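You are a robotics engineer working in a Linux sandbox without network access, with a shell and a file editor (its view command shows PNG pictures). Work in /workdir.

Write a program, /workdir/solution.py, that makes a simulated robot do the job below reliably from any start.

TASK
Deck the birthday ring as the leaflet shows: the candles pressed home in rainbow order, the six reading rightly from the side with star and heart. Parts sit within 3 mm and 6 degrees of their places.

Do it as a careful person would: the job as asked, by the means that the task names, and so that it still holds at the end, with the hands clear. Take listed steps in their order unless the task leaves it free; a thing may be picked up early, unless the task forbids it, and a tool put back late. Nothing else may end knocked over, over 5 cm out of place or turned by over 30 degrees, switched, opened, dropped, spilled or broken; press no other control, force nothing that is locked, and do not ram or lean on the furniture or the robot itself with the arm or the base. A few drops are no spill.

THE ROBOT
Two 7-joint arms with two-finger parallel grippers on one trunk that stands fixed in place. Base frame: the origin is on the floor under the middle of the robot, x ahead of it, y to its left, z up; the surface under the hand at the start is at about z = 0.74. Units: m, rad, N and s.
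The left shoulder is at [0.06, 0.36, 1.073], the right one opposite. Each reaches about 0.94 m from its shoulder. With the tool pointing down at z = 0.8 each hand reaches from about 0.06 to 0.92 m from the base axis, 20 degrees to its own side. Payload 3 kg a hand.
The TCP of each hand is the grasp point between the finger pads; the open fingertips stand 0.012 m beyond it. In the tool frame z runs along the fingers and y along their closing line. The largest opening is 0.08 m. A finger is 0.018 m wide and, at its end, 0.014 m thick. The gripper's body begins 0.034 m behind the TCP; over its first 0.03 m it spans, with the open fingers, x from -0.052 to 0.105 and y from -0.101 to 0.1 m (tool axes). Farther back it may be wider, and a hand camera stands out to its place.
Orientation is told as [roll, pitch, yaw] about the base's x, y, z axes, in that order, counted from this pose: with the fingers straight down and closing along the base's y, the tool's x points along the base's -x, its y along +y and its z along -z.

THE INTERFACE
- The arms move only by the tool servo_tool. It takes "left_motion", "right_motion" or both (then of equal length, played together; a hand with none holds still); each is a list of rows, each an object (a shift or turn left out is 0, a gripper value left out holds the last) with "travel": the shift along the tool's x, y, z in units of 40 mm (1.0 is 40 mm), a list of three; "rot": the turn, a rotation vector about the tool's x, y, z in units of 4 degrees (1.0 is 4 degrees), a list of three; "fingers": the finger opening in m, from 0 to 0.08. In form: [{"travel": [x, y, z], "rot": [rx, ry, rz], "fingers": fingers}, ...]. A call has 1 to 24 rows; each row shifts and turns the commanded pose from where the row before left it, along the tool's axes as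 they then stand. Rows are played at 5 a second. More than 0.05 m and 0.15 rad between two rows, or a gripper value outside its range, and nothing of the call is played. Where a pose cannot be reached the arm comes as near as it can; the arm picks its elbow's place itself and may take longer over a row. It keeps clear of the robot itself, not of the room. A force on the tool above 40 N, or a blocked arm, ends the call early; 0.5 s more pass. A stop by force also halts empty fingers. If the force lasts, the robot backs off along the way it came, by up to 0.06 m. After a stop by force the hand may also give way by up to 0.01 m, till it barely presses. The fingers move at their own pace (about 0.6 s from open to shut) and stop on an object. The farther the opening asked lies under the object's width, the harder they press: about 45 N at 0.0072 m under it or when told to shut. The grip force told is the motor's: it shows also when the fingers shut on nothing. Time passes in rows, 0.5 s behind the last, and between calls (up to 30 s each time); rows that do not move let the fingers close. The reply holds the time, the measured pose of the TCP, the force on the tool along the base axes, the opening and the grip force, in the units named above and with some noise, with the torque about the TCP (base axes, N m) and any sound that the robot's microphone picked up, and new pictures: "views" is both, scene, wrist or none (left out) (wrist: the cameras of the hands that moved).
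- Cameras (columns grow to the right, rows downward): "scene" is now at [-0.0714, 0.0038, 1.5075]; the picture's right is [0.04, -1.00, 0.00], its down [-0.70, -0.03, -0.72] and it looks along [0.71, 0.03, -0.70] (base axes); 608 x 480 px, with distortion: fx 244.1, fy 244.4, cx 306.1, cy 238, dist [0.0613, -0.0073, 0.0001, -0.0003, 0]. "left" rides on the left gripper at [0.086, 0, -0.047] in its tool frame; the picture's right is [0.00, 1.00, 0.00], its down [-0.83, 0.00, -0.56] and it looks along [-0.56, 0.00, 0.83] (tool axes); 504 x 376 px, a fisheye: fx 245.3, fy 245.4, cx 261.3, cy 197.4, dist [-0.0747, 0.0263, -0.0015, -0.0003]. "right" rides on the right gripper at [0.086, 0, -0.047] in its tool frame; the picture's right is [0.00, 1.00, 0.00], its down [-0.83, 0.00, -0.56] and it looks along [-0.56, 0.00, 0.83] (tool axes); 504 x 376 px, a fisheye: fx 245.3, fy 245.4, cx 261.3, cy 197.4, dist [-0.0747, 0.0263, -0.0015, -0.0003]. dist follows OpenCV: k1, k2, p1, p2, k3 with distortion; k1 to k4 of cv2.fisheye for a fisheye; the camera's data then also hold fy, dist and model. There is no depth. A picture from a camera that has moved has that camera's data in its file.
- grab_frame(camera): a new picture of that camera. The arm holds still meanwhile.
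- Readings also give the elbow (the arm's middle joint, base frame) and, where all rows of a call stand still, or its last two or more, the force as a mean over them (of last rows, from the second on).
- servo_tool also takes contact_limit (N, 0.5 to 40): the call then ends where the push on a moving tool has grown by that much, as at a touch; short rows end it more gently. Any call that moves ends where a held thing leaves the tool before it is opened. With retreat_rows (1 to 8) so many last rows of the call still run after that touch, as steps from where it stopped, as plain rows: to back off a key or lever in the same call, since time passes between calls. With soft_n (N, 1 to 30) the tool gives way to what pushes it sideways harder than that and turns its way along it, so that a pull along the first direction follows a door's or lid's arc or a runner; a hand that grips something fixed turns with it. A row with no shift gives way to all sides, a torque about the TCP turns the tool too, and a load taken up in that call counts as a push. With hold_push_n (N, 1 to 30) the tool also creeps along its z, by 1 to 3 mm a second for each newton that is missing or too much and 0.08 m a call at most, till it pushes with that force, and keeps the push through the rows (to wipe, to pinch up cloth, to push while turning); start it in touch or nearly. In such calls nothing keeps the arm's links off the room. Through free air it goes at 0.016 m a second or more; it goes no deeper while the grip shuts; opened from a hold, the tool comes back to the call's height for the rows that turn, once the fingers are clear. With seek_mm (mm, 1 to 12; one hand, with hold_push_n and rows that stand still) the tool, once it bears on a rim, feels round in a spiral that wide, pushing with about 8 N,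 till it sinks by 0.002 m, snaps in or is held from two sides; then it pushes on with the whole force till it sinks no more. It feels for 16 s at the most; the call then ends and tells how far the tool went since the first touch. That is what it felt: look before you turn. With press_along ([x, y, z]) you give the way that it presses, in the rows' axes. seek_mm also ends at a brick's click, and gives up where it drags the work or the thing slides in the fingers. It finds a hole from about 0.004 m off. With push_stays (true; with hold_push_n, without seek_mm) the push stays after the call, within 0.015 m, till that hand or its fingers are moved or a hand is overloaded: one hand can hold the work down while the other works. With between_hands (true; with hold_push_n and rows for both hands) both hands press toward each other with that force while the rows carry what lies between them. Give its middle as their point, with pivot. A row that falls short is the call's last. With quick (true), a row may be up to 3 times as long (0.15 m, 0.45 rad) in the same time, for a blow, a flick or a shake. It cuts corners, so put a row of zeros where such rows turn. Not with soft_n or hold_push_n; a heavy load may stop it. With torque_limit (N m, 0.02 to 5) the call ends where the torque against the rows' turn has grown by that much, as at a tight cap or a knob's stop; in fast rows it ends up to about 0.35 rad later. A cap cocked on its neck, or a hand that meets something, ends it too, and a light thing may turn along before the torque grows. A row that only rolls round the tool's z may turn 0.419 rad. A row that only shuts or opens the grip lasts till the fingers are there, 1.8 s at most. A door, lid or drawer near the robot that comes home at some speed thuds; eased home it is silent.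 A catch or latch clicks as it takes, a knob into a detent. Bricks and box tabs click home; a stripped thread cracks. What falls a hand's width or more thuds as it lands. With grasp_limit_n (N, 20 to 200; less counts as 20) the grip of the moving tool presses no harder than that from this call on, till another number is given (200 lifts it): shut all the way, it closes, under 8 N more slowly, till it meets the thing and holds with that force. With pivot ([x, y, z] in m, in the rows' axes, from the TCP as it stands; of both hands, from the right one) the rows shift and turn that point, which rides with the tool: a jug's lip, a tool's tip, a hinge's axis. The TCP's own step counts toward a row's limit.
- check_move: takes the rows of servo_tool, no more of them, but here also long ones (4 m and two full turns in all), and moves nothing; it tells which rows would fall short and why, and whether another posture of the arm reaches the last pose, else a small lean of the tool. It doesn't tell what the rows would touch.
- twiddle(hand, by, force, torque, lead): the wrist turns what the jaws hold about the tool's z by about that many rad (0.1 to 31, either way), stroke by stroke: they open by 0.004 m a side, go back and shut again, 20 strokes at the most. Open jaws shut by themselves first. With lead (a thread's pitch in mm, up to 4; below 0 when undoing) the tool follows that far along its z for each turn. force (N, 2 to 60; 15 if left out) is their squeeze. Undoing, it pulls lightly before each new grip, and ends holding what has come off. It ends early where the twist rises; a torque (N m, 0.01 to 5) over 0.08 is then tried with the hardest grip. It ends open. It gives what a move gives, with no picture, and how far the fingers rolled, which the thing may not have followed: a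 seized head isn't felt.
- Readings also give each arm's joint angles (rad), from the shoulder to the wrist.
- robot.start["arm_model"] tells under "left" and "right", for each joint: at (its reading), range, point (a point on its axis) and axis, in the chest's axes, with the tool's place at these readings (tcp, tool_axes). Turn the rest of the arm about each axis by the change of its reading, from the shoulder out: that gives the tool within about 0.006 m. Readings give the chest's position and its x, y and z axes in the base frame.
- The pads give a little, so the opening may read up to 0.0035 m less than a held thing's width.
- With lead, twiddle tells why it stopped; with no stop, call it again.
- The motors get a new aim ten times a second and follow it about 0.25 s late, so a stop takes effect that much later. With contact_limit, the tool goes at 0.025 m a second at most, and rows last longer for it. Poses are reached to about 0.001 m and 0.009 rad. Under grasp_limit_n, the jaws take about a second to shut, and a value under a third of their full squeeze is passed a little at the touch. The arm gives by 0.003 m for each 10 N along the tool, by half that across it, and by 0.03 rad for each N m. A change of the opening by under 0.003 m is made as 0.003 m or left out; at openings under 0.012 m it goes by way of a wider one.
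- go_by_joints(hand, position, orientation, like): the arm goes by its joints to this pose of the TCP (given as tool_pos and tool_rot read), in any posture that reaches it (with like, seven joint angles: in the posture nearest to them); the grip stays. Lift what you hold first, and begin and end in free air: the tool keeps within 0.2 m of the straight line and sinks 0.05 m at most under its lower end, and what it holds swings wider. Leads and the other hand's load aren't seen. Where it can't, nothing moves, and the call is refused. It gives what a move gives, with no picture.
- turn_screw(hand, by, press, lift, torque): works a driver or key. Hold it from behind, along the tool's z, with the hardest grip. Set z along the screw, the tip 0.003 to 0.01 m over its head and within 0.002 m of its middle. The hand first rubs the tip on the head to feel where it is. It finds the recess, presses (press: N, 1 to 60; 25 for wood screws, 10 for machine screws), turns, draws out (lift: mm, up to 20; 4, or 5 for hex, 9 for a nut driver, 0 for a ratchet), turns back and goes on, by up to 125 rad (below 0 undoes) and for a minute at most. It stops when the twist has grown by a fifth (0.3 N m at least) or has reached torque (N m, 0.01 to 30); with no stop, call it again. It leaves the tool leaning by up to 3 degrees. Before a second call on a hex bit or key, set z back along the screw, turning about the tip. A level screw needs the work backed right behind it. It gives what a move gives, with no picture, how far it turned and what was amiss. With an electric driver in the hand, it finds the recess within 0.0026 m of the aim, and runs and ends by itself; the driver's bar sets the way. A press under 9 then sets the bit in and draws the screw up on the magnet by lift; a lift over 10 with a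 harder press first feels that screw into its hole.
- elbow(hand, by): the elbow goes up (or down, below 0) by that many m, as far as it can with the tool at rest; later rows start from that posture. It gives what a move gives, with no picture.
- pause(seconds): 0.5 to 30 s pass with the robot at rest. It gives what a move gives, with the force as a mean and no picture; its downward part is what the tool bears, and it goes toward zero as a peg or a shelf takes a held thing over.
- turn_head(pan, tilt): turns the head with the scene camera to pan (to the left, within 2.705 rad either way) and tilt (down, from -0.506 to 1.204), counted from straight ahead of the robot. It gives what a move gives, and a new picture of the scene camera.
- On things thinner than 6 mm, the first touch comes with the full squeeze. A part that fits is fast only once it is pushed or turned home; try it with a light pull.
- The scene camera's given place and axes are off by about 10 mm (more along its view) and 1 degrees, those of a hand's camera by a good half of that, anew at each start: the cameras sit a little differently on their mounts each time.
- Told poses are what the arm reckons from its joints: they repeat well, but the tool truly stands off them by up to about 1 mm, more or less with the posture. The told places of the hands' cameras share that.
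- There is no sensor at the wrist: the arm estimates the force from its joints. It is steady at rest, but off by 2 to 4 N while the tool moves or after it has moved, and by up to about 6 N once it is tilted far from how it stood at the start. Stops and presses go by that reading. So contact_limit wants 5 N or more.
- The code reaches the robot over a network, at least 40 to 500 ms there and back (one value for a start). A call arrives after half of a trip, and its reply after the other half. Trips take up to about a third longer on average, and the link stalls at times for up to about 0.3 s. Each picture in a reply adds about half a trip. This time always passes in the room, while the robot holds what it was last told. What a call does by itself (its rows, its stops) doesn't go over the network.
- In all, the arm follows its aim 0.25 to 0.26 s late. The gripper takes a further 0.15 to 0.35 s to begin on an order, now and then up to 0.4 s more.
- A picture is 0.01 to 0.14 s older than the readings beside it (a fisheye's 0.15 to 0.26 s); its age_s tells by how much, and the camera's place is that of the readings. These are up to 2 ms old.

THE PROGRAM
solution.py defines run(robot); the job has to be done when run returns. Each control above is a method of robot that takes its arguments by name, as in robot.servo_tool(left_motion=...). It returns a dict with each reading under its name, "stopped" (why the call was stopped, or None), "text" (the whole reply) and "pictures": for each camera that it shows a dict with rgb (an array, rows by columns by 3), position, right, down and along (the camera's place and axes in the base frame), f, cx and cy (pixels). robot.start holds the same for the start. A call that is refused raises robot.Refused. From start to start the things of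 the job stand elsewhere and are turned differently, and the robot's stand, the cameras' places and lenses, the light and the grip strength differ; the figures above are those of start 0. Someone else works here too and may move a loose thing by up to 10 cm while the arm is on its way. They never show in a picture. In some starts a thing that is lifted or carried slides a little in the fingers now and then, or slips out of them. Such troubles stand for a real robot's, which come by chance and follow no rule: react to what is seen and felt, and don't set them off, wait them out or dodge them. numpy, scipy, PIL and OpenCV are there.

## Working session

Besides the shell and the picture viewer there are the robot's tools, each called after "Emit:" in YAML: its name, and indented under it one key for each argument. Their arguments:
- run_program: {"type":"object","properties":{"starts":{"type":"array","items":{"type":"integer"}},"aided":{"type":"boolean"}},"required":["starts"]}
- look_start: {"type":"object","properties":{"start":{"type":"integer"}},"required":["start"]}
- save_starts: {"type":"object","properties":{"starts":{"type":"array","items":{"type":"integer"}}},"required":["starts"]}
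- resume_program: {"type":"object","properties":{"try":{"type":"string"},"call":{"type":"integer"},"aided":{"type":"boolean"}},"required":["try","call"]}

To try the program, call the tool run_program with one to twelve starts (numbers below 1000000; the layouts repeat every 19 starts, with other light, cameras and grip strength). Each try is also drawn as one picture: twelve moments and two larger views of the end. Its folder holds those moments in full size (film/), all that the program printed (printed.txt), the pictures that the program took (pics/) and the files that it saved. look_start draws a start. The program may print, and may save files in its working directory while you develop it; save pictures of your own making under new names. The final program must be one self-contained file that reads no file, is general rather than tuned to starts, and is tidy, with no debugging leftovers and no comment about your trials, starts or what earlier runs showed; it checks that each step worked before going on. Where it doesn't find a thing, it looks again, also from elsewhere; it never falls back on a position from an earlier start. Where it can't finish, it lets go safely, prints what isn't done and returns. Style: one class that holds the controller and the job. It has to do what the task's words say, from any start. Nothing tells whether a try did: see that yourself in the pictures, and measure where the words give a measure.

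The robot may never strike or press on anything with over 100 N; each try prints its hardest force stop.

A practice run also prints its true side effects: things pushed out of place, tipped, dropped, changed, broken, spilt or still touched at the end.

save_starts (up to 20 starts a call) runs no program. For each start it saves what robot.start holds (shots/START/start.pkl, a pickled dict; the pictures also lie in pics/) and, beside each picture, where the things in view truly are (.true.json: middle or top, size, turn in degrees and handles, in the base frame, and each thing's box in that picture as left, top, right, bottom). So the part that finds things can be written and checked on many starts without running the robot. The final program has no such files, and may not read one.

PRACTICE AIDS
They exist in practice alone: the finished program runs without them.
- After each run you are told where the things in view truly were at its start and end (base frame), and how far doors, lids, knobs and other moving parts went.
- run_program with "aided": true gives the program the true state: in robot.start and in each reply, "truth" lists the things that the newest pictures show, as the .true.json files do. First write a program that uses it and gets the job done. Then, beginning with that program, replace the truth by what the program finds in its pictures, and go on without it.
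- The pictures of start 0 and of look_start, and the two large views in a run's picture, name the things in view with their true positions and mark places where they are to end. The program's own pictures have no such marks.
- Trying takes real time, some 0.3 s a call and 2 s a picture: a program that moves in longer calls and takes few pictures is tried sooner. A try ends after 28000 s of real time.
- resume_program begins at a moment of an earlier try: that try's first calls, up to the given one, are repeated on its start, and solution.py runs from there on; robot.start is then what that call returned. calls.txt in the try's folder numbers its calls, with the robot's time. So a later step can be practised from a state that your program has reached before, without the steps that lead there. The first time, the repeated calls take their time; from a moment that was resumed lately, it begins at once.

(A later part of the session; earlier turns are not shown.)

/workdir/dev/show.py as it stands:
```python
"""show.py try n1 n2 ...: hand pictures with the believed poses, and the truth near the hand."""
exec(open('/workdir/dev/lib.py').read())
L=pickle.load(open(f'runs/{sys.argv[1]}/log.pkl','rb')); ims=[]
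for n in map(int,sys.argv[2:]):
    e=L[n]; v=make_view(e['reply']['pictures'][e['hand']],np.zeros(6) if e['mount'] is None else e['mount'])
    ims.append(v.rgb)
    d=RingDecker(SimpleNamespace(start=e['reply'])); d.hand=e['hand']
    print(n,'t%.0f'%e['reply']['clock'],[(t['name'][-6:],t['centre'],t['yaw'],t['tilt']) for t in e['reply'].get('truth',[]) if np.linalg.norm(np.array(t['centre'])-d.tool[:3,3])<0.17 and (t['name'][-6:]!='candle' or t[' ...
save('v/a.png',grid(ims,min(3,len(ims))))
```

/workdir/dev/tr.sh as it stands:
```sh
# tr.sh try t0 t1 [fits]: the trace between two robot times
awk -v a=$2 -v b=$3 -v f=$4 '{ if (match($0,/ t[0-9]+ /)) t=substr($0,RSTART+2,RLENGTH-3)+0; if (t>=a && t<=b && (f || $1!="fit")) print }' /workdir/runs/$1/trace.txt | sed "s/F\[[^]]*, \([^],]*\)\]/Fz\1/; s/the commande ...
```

```bash
cd /workdir && python3 - <<'E'
import json,glob
for s in (0,10,3):
    t=json.load(open(f'shots/{s}/pics/000_scene.true.json')) if glob.glob(f'shots/{s}/pics/000_scene.true.json') else None
    L=t if isinstance(t,list) else t.get('things',t)
    for x in (L if isinstance(L,list) else L.items()):
        z=json.dumps(x)
        if any(k in z[:60] for k in ('star','heart','six')): print(s,z[:200])
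E
grep -n "note star\|note heart\|note six" runs/031_start0/trace.txt | head -30 | cut -c1-130; python3 dev/show.py 031_start0 87 88 89 90
```

```text
0 {"name": "number six", "centre": [0.791, 0.413, 0.801], "size": [0.05, 0.008, 0.102], "yaw": -3.0, "tilt": 0, "foot_top_z": [0.75, 0.852], "box": [219, 202, 226, 221]}
0 {"name": "wooden star", "centre": [0.788, 0.363, 0.785], "size": [0.051, 0.008, 0.071], "yaw": -3.0, "tilt": 0, "foot_top_z": [0.75, 0.821], "box": [231, 211, 237, 222]}
0 {"name": "wooden heart", "centre": [0.794, 0.463, 0.783], "size": [0.054, 0.008, 0.066], "yaw": -3.0, "tilt": 0, "foot_top_z": [0.75, 0.816], "box": [209, 208, 216, 220]}
10 {"name": "number six", "centre": [0.592, 0.248, 0.801], "size": [0.05, 0.008, 0.102], "yaw": 8.0, "tilt": 0, "foot_top_z": [0.75, 0.852], "box": [214, 243, 221, 262]}
10 {"name": "wooden star", "centre": [0.6, 0.198, 0.785], "size": [0.051, 0.008, 0.071], "yaw": 8.0, "tilt": 0, "foot_top_z": [0.75, 0.821], "box": [229, 247, 234, 260]}
10 {"name": "wooden heart", "centre": [0.585, 0.297, 0.783], "size": [0.054, 0.008, 0.066], "yaw": 8.0, "tilt": 0, "foot_top_z": [0.75, 0.816], "box": [202, 251, 209, 265]}
3 {"name": "number six", "centre": [0.547, 0.25, 0.801], "size": [0.05, 0.008, 0.102], "yaw": -24.0, "tilt": 0, "foot_top_z": [0.75, 0.852], "box": [215, 224, 225, 244]}
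3 {"name": "wooden star", "centre": [0.527, 0.204, 0.785], "size": [0.051, 0.008, 0.071], "yaw": -24.0, "tilt": 0, "foot_top_z": [0.75, 0.821], "box": [228, 234, 237, 247]}
3 {"name": "wooden heart", "centre": [0.566, 0.296, 0.783], "size": [0.054, 0.008, 0.066], "yaw": -24.0, "tilt": 0, "foot_top_z": [0.75, 0.816], "box": [203, 227, 214, 241]}
71: note six  1.16 <790.1 412.7 750.9 y-3.9 l0.1> axis 
74: note star  1.39 <787.4 362.7 751.0 y175.4 l0.1> axis 
77: note heart  1.57 <794.8 462.4 750.4 y-4.1 l0.1> axis 
86:  note six  1.55 <791.0 413.4 750.7 y-3.3 l0.1> axis 
134: note star  1.33 <787.4 362.9 750.5 y-4.8 l0.1> axis 
137: note heart  1.52 <794.7 462.6 749.9 y175.5 l0.1> axis 
140: note six  1.21 <790.3 413.5 750.6 y-4.0 l0.2> axis 
149:  note six  1.55 <791.1 414.2 750.4 y-3.5 l0.3> axis 
833:  note heart  1.59 <794.7 465.8 750.3 y175.9 l0.2> axis 
884: note star  1.33 <786.5 365.7 750.8 y-4.5 l0.1> axis 
905: note heart loose 1.66 <592.3 371.8 744.0 y-67.7 l90.0> axis [0.925, 0.379, -0.0]
915:  note heart  1.67 <592.7 371.6 744.0 y-68.0 l90.0> axis [0.927, 0.375, -0.0]
1006:  note star  1.12 <788.2 366.9 751.0 y-4.5 l0.0> axis 
1077: note star loose 1.63 <558.7 347.9 744.0 y82.1 l90.0> axis [0.99, -0.138, 0.0]
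1086:  note star  1.70 <558.9 347.1 744.0 y82.4 l90.0> axis [0.991, -0.133, -0.0]
1213: note star loose 1.64 <785.6 371.8 771.0 y-6.7 l90.0> axis [0.116, 0.993, 0.0]
1260: note star loose 1.58 <785.7 371.6 771.0 y-6.7 l90.0> axis [0.116, 0.993, 0.0]
1307: note star loose 1.56 <785.4 371.9 771.0 y-6.7 l90.0> axis [0.117, 0.993, 0.0]
1354: note star loose 1.62 <785.4 371.9 771.0 y173.1 l90.0> axis [0.12, 0.993, 0.0]
1363:  note star  1.47 <785.6 371.9 770.9 y172.8 l90.0> axis [0.125, 0.992, 0.0]
1410: note star loose 1.67 <545.6 -10.5 744.0 y-91.4 l90.0> axis [-1.0, 0.025, -0.0]
1419:  note star  1.59 <545.4 -10.1 744.0 y-91.4 l90.0> axis [-1.0, 0.024, -0.0]
1527: note star loose 1.71 <784.9 390.0 771.0 y169.7 l90.0> axis [-0.179, -0.984, 0.0]
1536:  note star  1.64 <785.4 389.9 770.9 y169.4 l90.0> axis [-0.184, -0.983, 0.0]
1583: note star loose 1.58 <466.7 23.4 744.0 y45.0 l90.0> axis [0.708, -0.707, -0.0]
1646:  note star loose 1.60 <466.6 23.4 744.0 y45.1 l90.0> axis [0.708, -0.706, -0.0]
1710:  note star loose 1.59 <466.6 23.4 744.0 y45.1 l90.0> axis [0.709, -0.705, -0.0]
1774:  note star loose 1.60 <466.7 23.4 744.0 y45.0 l90.0> axis [0.708, -0.707, -0.0]
87 t578 [('n star', [0.594, 0.343, 0.744], 83.0, 90)]
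88 t588 [('n star', [0.593, 0.343, 0.744], 82.0, 90), (' heart', [0.695, 0.219, 0.783], 9.0, 0)]
89 t592 [('n star', [0.592, 0.343, 0.948], 82.0, 90)]
90 t682 []
```

View /workdir/v/a.png

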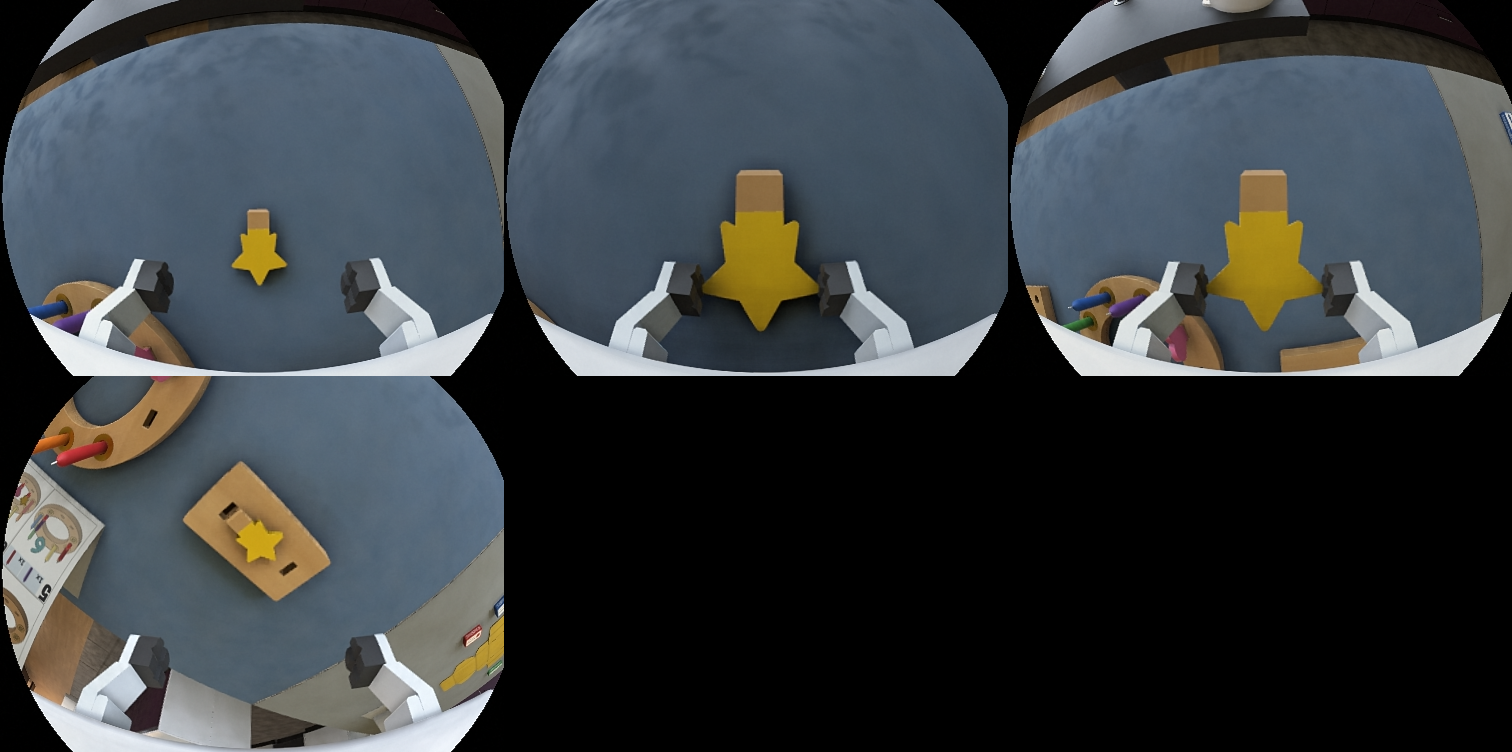

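```bash
cd /workdir && f() { grep -v " fit " | sed "s/F\[[^]]*, \([^],]*\)\]/Fz\1/; s/the commanded pose is now the measured one//; s/{'contact_limit': \([0-9]*\)}/c\1/" | cut -c1-190; }; sed -n 1584,1612p runs/031_start0/trace.txt | f; echo ......; sed -n 1214,1235p runs/031_start0/trace.txt | f; echo ......;  grep -n "TRANSFER heart\|note heart\|SET_DOWN\|heard" runs/031_start3/trace.txt | tail -22 | f
```

```text
find  -> True
INSPECT 
 ~6 l <708.4 119.2 959.1 y-158.2 l0.6> Fz1.5 w0.0796 t1074   
 ~1 l <708.4 119.5 959.5 y-158.1 l0.3> Fz1.5 w0.0796 t1075 pic130  
 ~13 l <723.9 167.4 960.2 y121.6 l0.1> Fz0.7 w0.0796 t1078   
 ~1 l <723.9 167.3 960.1 y121.8 l0.2> Fz0.7 w0.0796 t1079 pic131  
 shows_seated six -> True
 shows_seated green -> True
 shows_seated yellow -> True
 shows_seated blue -> True
 shows_seated orange -> True
 shows_seated purple -> True
 shows_seated red -> True
......
find  -> True
plan star -> plan(left None 10.8 <-0.0 -12.7 52.0 y-90.0 l45.0>)
TRANSFER star plan(left None 10.8 <-0.0 -12.7 52.0 y-90.0 l45.0>)
 PICK star plan(left None 10.8 <-0.0 -12.7 52.0 y-90.0 l45.0>)
  ~11 l <791.5 423.5 959.8 y-98.4 l40.2> Fz-0.8 w0.0760 t712   ['left hand out of reach, approached as far as the arm can: row 8 (row 8: joint 1 at its end (1 is at the shoulder)']
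  ~9 l <791.0 421.2 906.0 y-97.0 l43.4> Fz-0.2 w0.0760 t714   ['left hand out of reach, approached as far as the arm can: row 7 (row 7: joint 1 at its end (1 is at the shoulder)']
  ~3 l <790.7 421.1 892.6 y-97.2 l44.1> Fz-0.3 w0.0760 t715   ['left hand out of reach, approached as far as the arm can: row 2 (row 2: joint 1 at its end (1 is at the shoulder)']
  ~2 l <790.3 419.2 886.8 y-97.2 l44.1> Fz0.1 w0.0760 t716   ['left hand out of reach, approached as far as the arm can: row 2 (row 2: joint 1 at its end (1 is at the shoulder)']
  ~1 l <790.3 420.4 885.2 y-97.3 l44.6> Fz-2.0 w0.0760 t717   ['left hand out of reach, approached as far as the arm can: row 1 (row 1: joint 1 at its end (1 is at the shoulder)']
  ~3 l <790.3 420.3 885.2 y-97.3 l44.6> Fz-1.9 w0.0760 t718   
  ~1 l <790.3 420.3 885.2 y-97.3 l44.6> Fz-1.9 w0.0760 t719   
 pick star -> False
transfer star -> False
FIND [star] [[0.786, 0.372, 0.771],[0.79, 0.42, 0.885]]
 ~15 l <789.2 419.6 942.5 y-97.2 l44.6> Fz-1.1 w0.0760 t720   ['left hand out of reach, approached as far as the arm can: row 2 (row 2: joint 1 at its end (1 is at the shoulder)']
 ~13 l <754.8 345.6 960.6 y-139.1 l0.4> Fz-0.4 w0.0760 t723   
 ~1 l <754.9 345.2 960.4 y-139.0 l0.5> Fz-0.1 w0.0760 t724 pic95  
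 ~12 l <754.8 397.1 959.4 y140.9 l0.3> Fz0.3 w0.0800 t727   
 ~1 l <754.9 396.8 959.4 y141.1 l0.2> Fz-0.1 w0.0800 t728 pic96  
......
507:  ~9 r <529.6 92.2 821.5 y-177.5 l0.7> Fz-2.2 w0.0152 t293 c22 stopped in row 8 (right hand): the force on the tool changed by as much as was asked; the commanded pose now lies on the ro
590:  ~8 r <537.4 -105.1 822.1 y-147.6 l0.1> Fz-3.7 w0.0148 t324 c15 stopped in row 6 (right hand): the force on the tool changed by as much as was asked; the commanded pose now lies on the 
675:  ~9 r <597.3 82.4 822.4 y-147.9 l0.5> Fz-1.5 w0.0152 t358 c22 stopped in row 8 (right hand): the force on the tool changed by as much as was asked; the commanded pose now lies on the ro
760:  ~9 r <605.1 -90.3 822.4 y-102.4 l0.5> Fz-1.1 w0.0148 t394 c22 stopped in row 8 (right hand): the force on the tool changed by as much as was asked; the commanded pose now lies on the r
773:TRANSFER heart plan(left heart 0.1 <0.0 0.0 55.0 y180.0 l0.0>)
780:  note heart  1.59 <566.8 294.9 750.3 y-23.4 l0.3> axis 
814:  SET_DOWN heart <566.5 294.3 750.3 y-23.6 l0.3> 0.032
858: note heart loose 1.73 <792.0 216.5 744.0 y-100.3 l90.0> axis [-0.984, 0.179, 0.0]
862:TRANSFER heart plan(left None 9.0 <-0.0 12.7 51.0 y90.0 l45.0>)
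869:  note heart  1.71 <791.5 216.6 744.1 y-100.6 l90.0> axis [-0.983, 0.184, -0.0]
899: SET_DOWN heart <566.8 295.4 750.4 y-23.6 l0.1> 0.076
900:  ~28 l <690.1 250.9 960.7 y12.5 l17.6> Fz-3.6 w0.0377 t493  stopped in row 8 (left hand): the held thing left the tool;  ['heard: thud']
940: note heart loose 1.73 <775.4 236.6 744.0 y62.2 l90.0> axis [-0.884, 0.467, 0.0]
944:TRANSFER heart plan(left None 11.7 <0.0 -9.1 8.0 y58.9 l90.0>)
950:  note heart  1.76 <775.4 236.6 744.0 y62.2 l90.0> axis [-0.885, 0.466, 0.0]
957: SET_DOWN heart <456.0 -250.0 744.0 y90.0 l90.0> 0.044
1090: note heart loose 1.65 <567.5 -25.5 744.0 y-172.6 l90.0> axis [-0.129, 0.992, 0.0]
1135:  SET_DOWN star <526.2 202.4 750.4 y156.9 l0.1> 0.032
1208:  SET_DOWN star <524.0 203.2 758.4 y156.2 l18.3> 0.032
1370:  note heart loose 1.67 <567.6 -25.9 744.0 y-172.5 l90.0> axis [-0.131, 0.991, 0.0]
1429:  note heart loose 1.63 <567.5 -25.9 744.0 y-172.6 l90.0> axis [-0.129, 0.992, 0.0]
1488:  note heart loose 1.65 <567.4 -25.8 744.0 y7.2 l90.0> axis [-0.126, 0.992, -0.0]
```

```bash
cd /workdir && f() { grep -v " fit " | sed "s/F\[[^]]*, \([^],]*\)\]/Fz\1/; s/the commanded pose is now the measured one//; s/{'contact_limit': \([0-9]*\)}/c\1/" | cut -c1-200; }; sed -n 862,903p runs/031_start3/trace.txt | f; echo ...; sed -n 944,975p runs/031_start3/trace.txt | f
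```

```text
TRANSFER heart plan(left None 9.0 <-0.0 12.7 51.0 y90.0 l45.0>)
 PICK heart plan(left None 9.0 <-0.0 12.7 51.0 y90.0 l45.0>)
  ~44 l <754.4 222.5 879.7 y51.3 l47.2> Fz-0.3 w0.0755 t472   
  ~9 l <741.9 226.0 880.3 y-10.4 l44.8> Fz-1.7 w0.0755 t474   
  ~1 l <742.0 226.4 880.2 y-10.1 l44.8> Fz-1.9 w0.0755 t475 pic73  
  note heart  1.71 <791.5 216.6 744.1 y-100.6 l90.0> axis [-0.983, 0.184, -0.0]
  ~1 l <741.1 226.1 879.3 y-10.1 l44.8> Fz-1.8 w0.0755 t476   
  ~25 l <742.2 225.9 756.0 y-10.6 l45.3> Fz-1.9 w0.0755 t482 c8  
  ~1 l <741.2 226.0 756.8 y-11.1 l44.9> Fz-3.1 w0.0755 t483   
  ~3 l <741.2 225.9 756.4 y-11.0 l44.9> Fz-3.0 w0.0525 t485 {'grasp_limit_n': 20}  
  ~1 l <741.2 225.9 756.4 y-11.0 l44.9> Fz-3.1 w0.0525 t486 pic74  
  ~14 l <740.9 226.2 960.1 y-11.0 l44.9> Fz-1.3 w0.0525 t490   
  ~1 l <741.0 226.1 960.0 y-11.0 l44.9> Fz-1.2 w0.0525 t490 pic75  
  held <26.9 0.2 44.7 y89.8 l45.1> moved 0.0003408
 pick heart -> True
 SET_DOWN heart <566.8 295.4 750.4 y-23.6 l0.1> 0.076
  ~28 l <690.1 250.9 960.7 y12.5 l17.6> Fz-3.6 w0.0377 t493  stopped in row 8 (left hand): the held thing left the tool;  ['heard: thud']
  LOWER 
   ~20 l <571.6 307.3 822.1 y65.9 l45.2> Fz0.9 w0.0000 t498   
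   ~10 l <572.0 307.2 804.1 y65.9 l45.1> Fz-0.6 w0.0000 t500 c8  
...
TRANSFER heart plan(left None 11.7 <0.0 -9.1 8.0 y58.9 l90.0>)
 PICK heart plan(left None 11.7 <0.0 -9.1 8.0 y58.9 l90.0>)
  ~19 l <768.4 240.1 877.2 y152.3 l0.3> Fz0.8 w0.0440 t543   
  ~1 l <768.4 240.5 876.9 y152.3 l0.2> Fz0.2 w0.0440 t544 pic81  
  note heart  1.76 <775.4 236.6 744.0 y62.2 l90.0> axis [-0.885, 0.466, 0.0]
  ~25 l <769.0 241.2 752.2 y152.3 l0.2> Fz4.1 w0.0440 t551 c8  
  ~1 l <768.2 239.7 752.0 y152.2 l0.3> Fz2.0 w0.0440 t552   
  ~1 l <768.2 241.2 753.1 y152.3 l0.4> Fz0.9 w0.0440 t552   
  ~3 l <768.1 241.0 753.0 y152.3 l0.4> Fz0.9 w0.0192 t554 {'grasp_limit_n': 20}  
  ~14 l <767.0 241.7 960.9 y152.3 l0.4> Fz1.4 w0.0192 t558   
 pick heart -> True
 SET_DOWN heart <456.0 -250.0 744.0 y90.0 l90.0> 0.044
  ~20 l <559.3 -76.6 960.9 y170.0 l0.2> Fz-0.4 w0.0192 t561   ['left hand out of reach, approached as far as the arm can: row 10 (row 10: joint 1 at its end (1 is at the shoulder)']
  ~27 l <558.3 -77.7 958.9 y170.7 l0.2> Fz-0.9 w0.0192 t562   ['left hand out of reach, approached as far as the arm can: row 1 (row 1: joint 1 at its end (1 is at the shoulder)']
  ~27 l <557.2 -78.4 957.0 y171.2 l0.5> Fz-1.8 w0.0192 t564   ['left hand out of reach, approached as far as the arm can: row 1 (row 1: joint 1 at its end (1 is at the shoulder)']
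  ~27 l <555.8 -79.1 954.9 y171.2 l0.3> Fz-1.9 w0.0192 t566   ['left hand out of reach, approached as far as the arm can: row 1 (row 1: joint 1 at its end (1 is at the shoulder)']
  ~26 l <554.3 -81.1 953.6 y171.2 l0.3> Fz-1.1 w0.0192 t567   ['left hand out of reach, approached as far as the arm can: row 1 (row 1: joint 1 at its end (1 is at the shoulder)']
  LOWER 
   ~27 l <553.2 -82.1 952.4 y171.2 l0.8> Fz-1.1 w0.0192 t569   ['left hand out of reach, approached as far as the arm can: row 1 (row 1: joint 1 at its end (1 is at the shoulder)']
   ~27 l <551.9 -82.1 950.3 y171.2 l0.9> Fz-0.3 w0.0192 t571   ['left hand out of reach, approached as far as the arm can: row 1 (row 1: joint 1 at its end (1 is at the shoulder)']
   ~27 l <550.8 -82.8 949.3 y171.7 l0.8> Fz0.4 w0.0192 t572   ['left hand out of reach, approached as far as the arm can: row 1 (row 1: joint 1 at its end (1 is at the shoulder)']
   ~27 l <549.8 -83.9 947.1 y171.7 l0.8> Fz-0.8 w0.0192 t574   ['left hand out of reach, approached as far as the arm can: row 1 (row 1: joint 1 at its end (1 is at the shoulder)']
   ~10 l <550.0 -83.7 929.3 y171.7 l0.9> Fz0.8 w0.0192 t576 c8  
   ~25 l <549.7 -84.6 927.1 y171.7 l0.8> Fz0.2 w0.0192 t578   ['left hand out of reach, approached as far as the arm can: row 1 (row 1: joint 1 at its end (1 is at the shoulder)']
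   ~25 l <548.5 -84.8 926.0 y172.1 l0.9> Fz-0.8 w0.0192 t580   ['left hand out of reach, approached as far as the arm can: row 1 (row 1: joint 1 at its end (1 is at the shoulder)']
   ~25 l <547.5 -85.9 925.0 y172.1 l1.0> Fz-1.2 w0.0192 t581   ['left hand out of reach, approached as far as the arm can: row 1 (row 1: joint 1 at its end (1 is at the shoulder)']
   ~25 l <546.9 -86.8 923.1 y172.4 l1.3> Fz-1.7 w0.0192 t583   ['left hand out of reach, approached as far as the arm can: row 1 (row 1: joint 1 at its end (1 is at the shoulder)']
   ~25 l <546.6 -87.4 922.0 y172.5 l1.2> Fz-1.3 w0.0192 t585   ['left hand out of reach, approached as far as the arm can: row 1 (row 1: joint 1 at its end (1 is at the shoulder)']
   ~10 l <546.3 -87.3 903.7 y172.5 l1.2> Fz-1.0 w0.0192 t588 c8  
   ~23 l <546.4 -87.3 904.0 y172.5 l1.2> Fz-1.2 w0.0192 t588   ['left hand out of reach, approached as far as the arm can: row 1 (row 1: joint 1 at its end (1 is at the shoulder)']
```

```bash
cd /workdir && python3 - <<'E'
import pickle,numpy as np
s=pickle.load(open('shots/0/start.pkl','rb'))
m=s['arm_model']['left']
print(m.keys() if isinstance(m,dict) else type(m))
for j in (m['joints'] if 'joints' in m else m): print(j)
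L=pickle.load(open('runs/031_start3/log.pkl','rb'))
for n in list(range(66,90)):
    r=L[n]['reply'];h=L[n]['hand'];print(n,h,round(r['clock']),r[h+'_tool_pos'],r[h+'_tool_rot'],r[h+'_joint angles'],r[h+'_elbow'])
E
```

```text
dict_keys(['at', 'range', 'point', 'axis', 'slides', 'tcp', 'tool_axes'])
at
range
point
axis
slides
tcp
tool_axes
66 left 430 [0.5338, 0.2724, 0.9599] [0.0, 0.0, 0.567] [1.81, 0.454, -1.641, 2.393, 0.604, 0.878, 0.314] [0.1081, 0.211, 1.3599]
67 left 434 [0.5393, 0.3243, 0.9599] [-0.004, 0.003, -0.827] [1.881, 0.15, -1.805, 2.423, 0.211, 0.77, -0.908] [0.1281, 0.3079, 1.3882]
68 left 438 [0.694, 0.2104, 0.9598] [0.0, -0.002, 0.505] [2.597, -0.632, -2.224, 1.754, -0.574, 1.047, 1.084] [0.288, 0.422, 1.2991]
69 left 442 [0.705, 0.2615, 0.9606] [-0.003, -0.003, -0.888] [2.374, -0.799, -1.998, 1.726, -0.789, 1.155, -0.278] [0.2922, 0.4799, 1.2692]
70 left 445 [0.7414, 0.2162, 0.9595] [0.002, 0.203, -1.393] [2.693, -0.913, -2.1, 1.405, -0.935, 1.424, -0.71] [0.3391, 0.4149, 1.2331]
71 left 450 [0.6157, 0.2511, 0.9601] [0.0, -0.349, -0.194] [2.037, -0.374, -1.883, 2.334, -0.794, 0.443, 0.56] [0.193, 0.4491, 1.358]
72 left 454 [0.7463, 0.2342, 0.9604] [0.002, 0.201, 1.003] [2.63, -0.84, -2.234, 1.436, -0.469, 1.223, 1.412] [0.3259, 0.4349, 1.246]
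73 left 475 [0.742, 0.2264, 0.8802] [0.004, 0.782, 2.965] [2.19, -1.269, -1.897, 1.93, -2.187, 0.695, -1.918] [0.304, 0.566, 1.142]
74 left 486 [0.7412, 0.2259, 0.7564] [-0.005, 0.783, 2.95] [2.293, -1.445, -2.063, 1.782, -2.452, 0.623, -1.794] [0.3252, 0.5511, 1.074]
75 left 490 [0.741, 0.2261, 0.96] [-0.005, 0.783, 2.95] [2.145, -1.114, -1.81, 1.97, -1.979, 0.681, -2.0] [0.2859, 0.5619, 1.195]
76 left 512 [0.5332, 0.2737, 0.9597] [0.002, 0.004, 0.574] [1.557, -0.169, -1.377, 2.419, -0.237, 0.773, 0.929] [0.1399, 0.399, 1.3869]
77 left 516 [0.5395, 0.3249, 0.9601] [0.002, 0.002, -0.829] [1.597, -0.522, -1.503, 2.388, -0.679, 0.918, -0.267] [0.146, 0.5101, 1.3499]
78 left 520 [0.7221, 0.2527, 0.9602] [0.0, 0.196, -1.344] [2.562, -0.848, -2.068, 1.548, -0.908, 1.372, -0.679] [0.32, 0.4431, 1.2529]
79 left 524 [0.5932, 0.2798, 0.9606] [0.002, -0.346, -0.15] [1.833, -0.283, -1.74, 2.433, -0.691, 0.386, 0.497] [0.165, 0.4372, 1.373]
80 left 528 [0.7247, 0.2707, 0.9593] [0.0, 0.201, 1.049] [2.534, -0.735, -2.253, 1.59, -0.396, 1.145, 1.388] [0.302, 0.4501, 1.2731]
81 left 544 [0.7684, 0.2405, 0.8769] [0.002, -0.003, -0.483] [2.644, -1.018, -2.201, 1.431, -0.862, 1.129, 0.101] [0.351, 0.442, 1.1981]
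82 right 668 [0.4195, -0.2331, 0.9602] [0.0, 0.002, -0.426] [0.024, -0.346, 0.335, 2.738, 0.168, 0.738, 0.641] [0.026, -0.334, 1.397]
83 right 672 [0.4334, -0.2834, 0.9605] [-0.003, -0.002, 0.969] [0.18, -0.332, 0.026, 2.744, 0.01, 0.726, -0.771] [0.0352, -0.362, 1.399]
84 right 677 [0.5121, 0.0118, 0.9592] [-0.003, 0.005, -0.058] [0.38, 0.257, 0.321, 2.051, -0.105, 0.855, 0.817] [0.1949, -0.2779, 1.3589]
85 right 681 [0.5434, -0.0293, 0.9607] [-0.005, -0.007, 1.349] [0.166, 0.262, 0.45, 2.059, -0.152, 0.843, -0.646] [0.2061, -0.299, 1.359]
86 right 684 [0.5537, 0.0254, 0.96] [0.005, 0.199, 1.843] [0.297, 0.44, 0.464, 1.794, -0.419, 1.084, -0.89] [0.2421, -0.2661, 1.3281]
87 right 689 [0.4549, -0.0612, 0.9598] [-0.002, -0.353, 0.652] [0.166, -0.091, 0.504, 2.621, 0.14, 0.248, -0.106] [0.096, -0.314, 1.394]
88 right 694 [0.565, 0.011, 0.9592] [-0.007, 0.201, -0.552] [0.148, 0.445, 0.494, 1.806, -0.03, 1.025, 1.178] [0.254, -0.2911, 1.3269]
89 left 707 [0.5262, 0.2056, 0.8765] [0.0, 0.002, -0.428] [2.025, -1.178, -1.658, 2.316, -1.328, 1.246, 0.714] [0.2629, 0.5889, 1.1869]
```

```bash
cd /workdir && python3 - <<'E'
import pickle,numpy as np,glob
s=pickle.load(open('shots/0/start.pkl','rb'))
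for h in ('left','right'):
    m=s['arm_model'][h]; print(h,m['range'],m['axis'],m['point'])
for f in sorted(glob.glob('runs/02[6-9]*/log.pkl')+glob.glob('runs/03*/log.pkl')):
    L=pickle.load(open(f,'rb')); o=f[5:-8]
    for h in ('left','right'):
        q=np.array([e['reply'][h+'_joint angles'] for e in L if e['hand']==h])
        if len(q): o+=' | %s q1 %.1f..%.1f last %.1f q5 %.1f..%.1f'%(h[0],q[:,0].min(),q[:,0].max(),q[-1,0],q[:,4].min(),q[:,4].max())
    print(o, open(f[:-7]+'trace.txt').read().count('joint 1'))
E
```

```text
left [[-2.86234, 2.86234], [-1.72788, 1.72788], [-2.86234, 2.86234], [0.10472, 3.03687], [-2.86234, 2.86234], [-0.57596, 3.12414], [-3.64774, 2.07694]] [[0.0, 0.0, -1.0], [0.0172, 0.9999, 0.0], [0.1779, -0.0031, -0.984], [0.0959, 0.9953, 0.0142], [-0.8558, 0.0751, 0.5118], [0.0868, 0.9962, -0.001], [-0.0004, 0.0011, 1.0]] [[0.06, 0.36, 0.0], [0.06, 0.36, 0.0], [0.0038, 0.361, 0.311], [0.0846, 0.353, 0.3256], [0.4551, 0.3191, 0.1999], [0.4551, 0.3191, 0.1999], [0.5429, 0.3113, 0.093]]
right [[-2.86234, 2.86234], [-1.72788, 1.72788], [-2.86234, 2.86234], [0.10472, 3.03687], [-2.86234, 2.86234], [-0.57596, 3.12414], [-3.64774, 2.07694]] [[0.0, 0.0, 1.0], [-0.0996, 0.995, 0.0], [0.1157, 0.0116, 0.9932], [-0.1488, 0.9888, 0.0058], [0.8767, 0.1347, -0.4617], [-0.1519, 0.9884, -0.0001], [0.0, -0.0001, -1.0]] [[0.06, -0.36, 0.0], [0.06, -0.36, 0.0], [0.0966, -0.3563, 0.3139], [0.1776, -0.3441, 0.3043], [0.552, -0.2871, 0.2001], [0.552, -0.2871, 0.2001], [0.639, -0.2738, 0.0931]]
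029_start2012 | l q1 0.2..1.0 last 0.5 q5 -0.2..0.4 | r q1 -0.1..0.5 last 0.4 q5 -0.4..0.4 0
029_start2016 | l q1 -2.5..0.4 last -1.5 q5 -0.8..0.9 | r q1 0.4..0.9 last 0.7 q5 -0.1..0.3 0
029_start2037 | l q1 -0.0..0.6 last 0.4 q5 -0.4..0.1 | r q1 0.0..0.7 last 0.7 q5 -0.2..0.7 0
029_start2048 | l q1 -0.1..0.8 last 0.2 q5 -0.3..0.3 | r q1 0.1..0.8 last 0.5 q5 -0.3..0.3 0
029_start2055 | l q1 0.5..1.1 last 0.9 q5 -0.0..0.4 | r q1 -1.1..0.7 last -0.4 q5 -0.8..0.5 0
029_start2075 | l q1 0.3..1.0 last 0.7 q5 -0.0..0.5 | r q1 -0.3..0.5 last 0.4 q5 -0.6..0.2 0
029_start2077 | l q1 0.7..1.1 last 0.8 q5 0.0..0.4 | r q1 -0.5..0.7 last -0.1 q5 -0.5..0.4 0
030_start11 | l q1 -1.8..0.7 last -0.6 q5 -0.9..0.7 | r q1 0.2..0.9 last 0.4 q5 -0.1..0.3 0
030_start13 | l q1 -2.1..0.8 last -1.7 q5 -0.4..1.9 | r q1 -0.0..0.8 last 0.5 q5 -0.3..0.3 0
030_start17 | l q1 -2.1..1.0 last -1.4 q5 -0.2..2.0 | r q1 -1.3..0.7 last -0.2 q5 -2.5..0.6 0
030_start18 | l q1 -0.9..0.7 last -0.3 q5 -0.6..0.5 | r q1 -0.0..0.7 last 0.3 q5 -0.3..0.1 0
030_start3 | l q1 -1.1..0.7 last -0.6 q5 -1.2..0.8 | r q1 -0.7..0.7 last -0.2 q5 -0.6..0.4 0
030_start9 | l q1 0.0..2.6 last 2.4 q5 -1.5..0.4 | r q1 -1.6..0.9 last -1.6 q5 -0.8..2.3 0
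031_start0 | l q1 -2.6..0.6 last -1.3 q5 -0.8..1.7 | r q1 0.3..0.8 last 0.8 q5 -0.2..0.2 22
031_start10 | l q1 -2.0..1.7 last -1.4 q5 -1.0..1.5 | r q1 -0.3..0.7 last 0.2 q5 -0.5..0.3 0
031_start17 | l q1 -2.3..1.1 last -2.3 q5 -0.3..1.8 | r q1 -0.1..0.6 last 0.5 q5 -0.3..0.4 0
031_start3 | l q1 0.2..2.7 last 0.6 q5 -2.5..0.8 | r q1 0.0..0.7 last 0.1 q5 -0.4..0.4 75
031_start5 | l q1 -2.3..0.8 last -0.5 q5 -1.0..0.7 | r q1 0.4..1.6 last 0.4 q5 -1.2..0.2 0
031_start6 | l q1 -2.2..1.0 last -1.8 q5 -2.0..1.3 | r q1 -2.3..0.8 last -1.0 q5 -1.1..1.6 0
```

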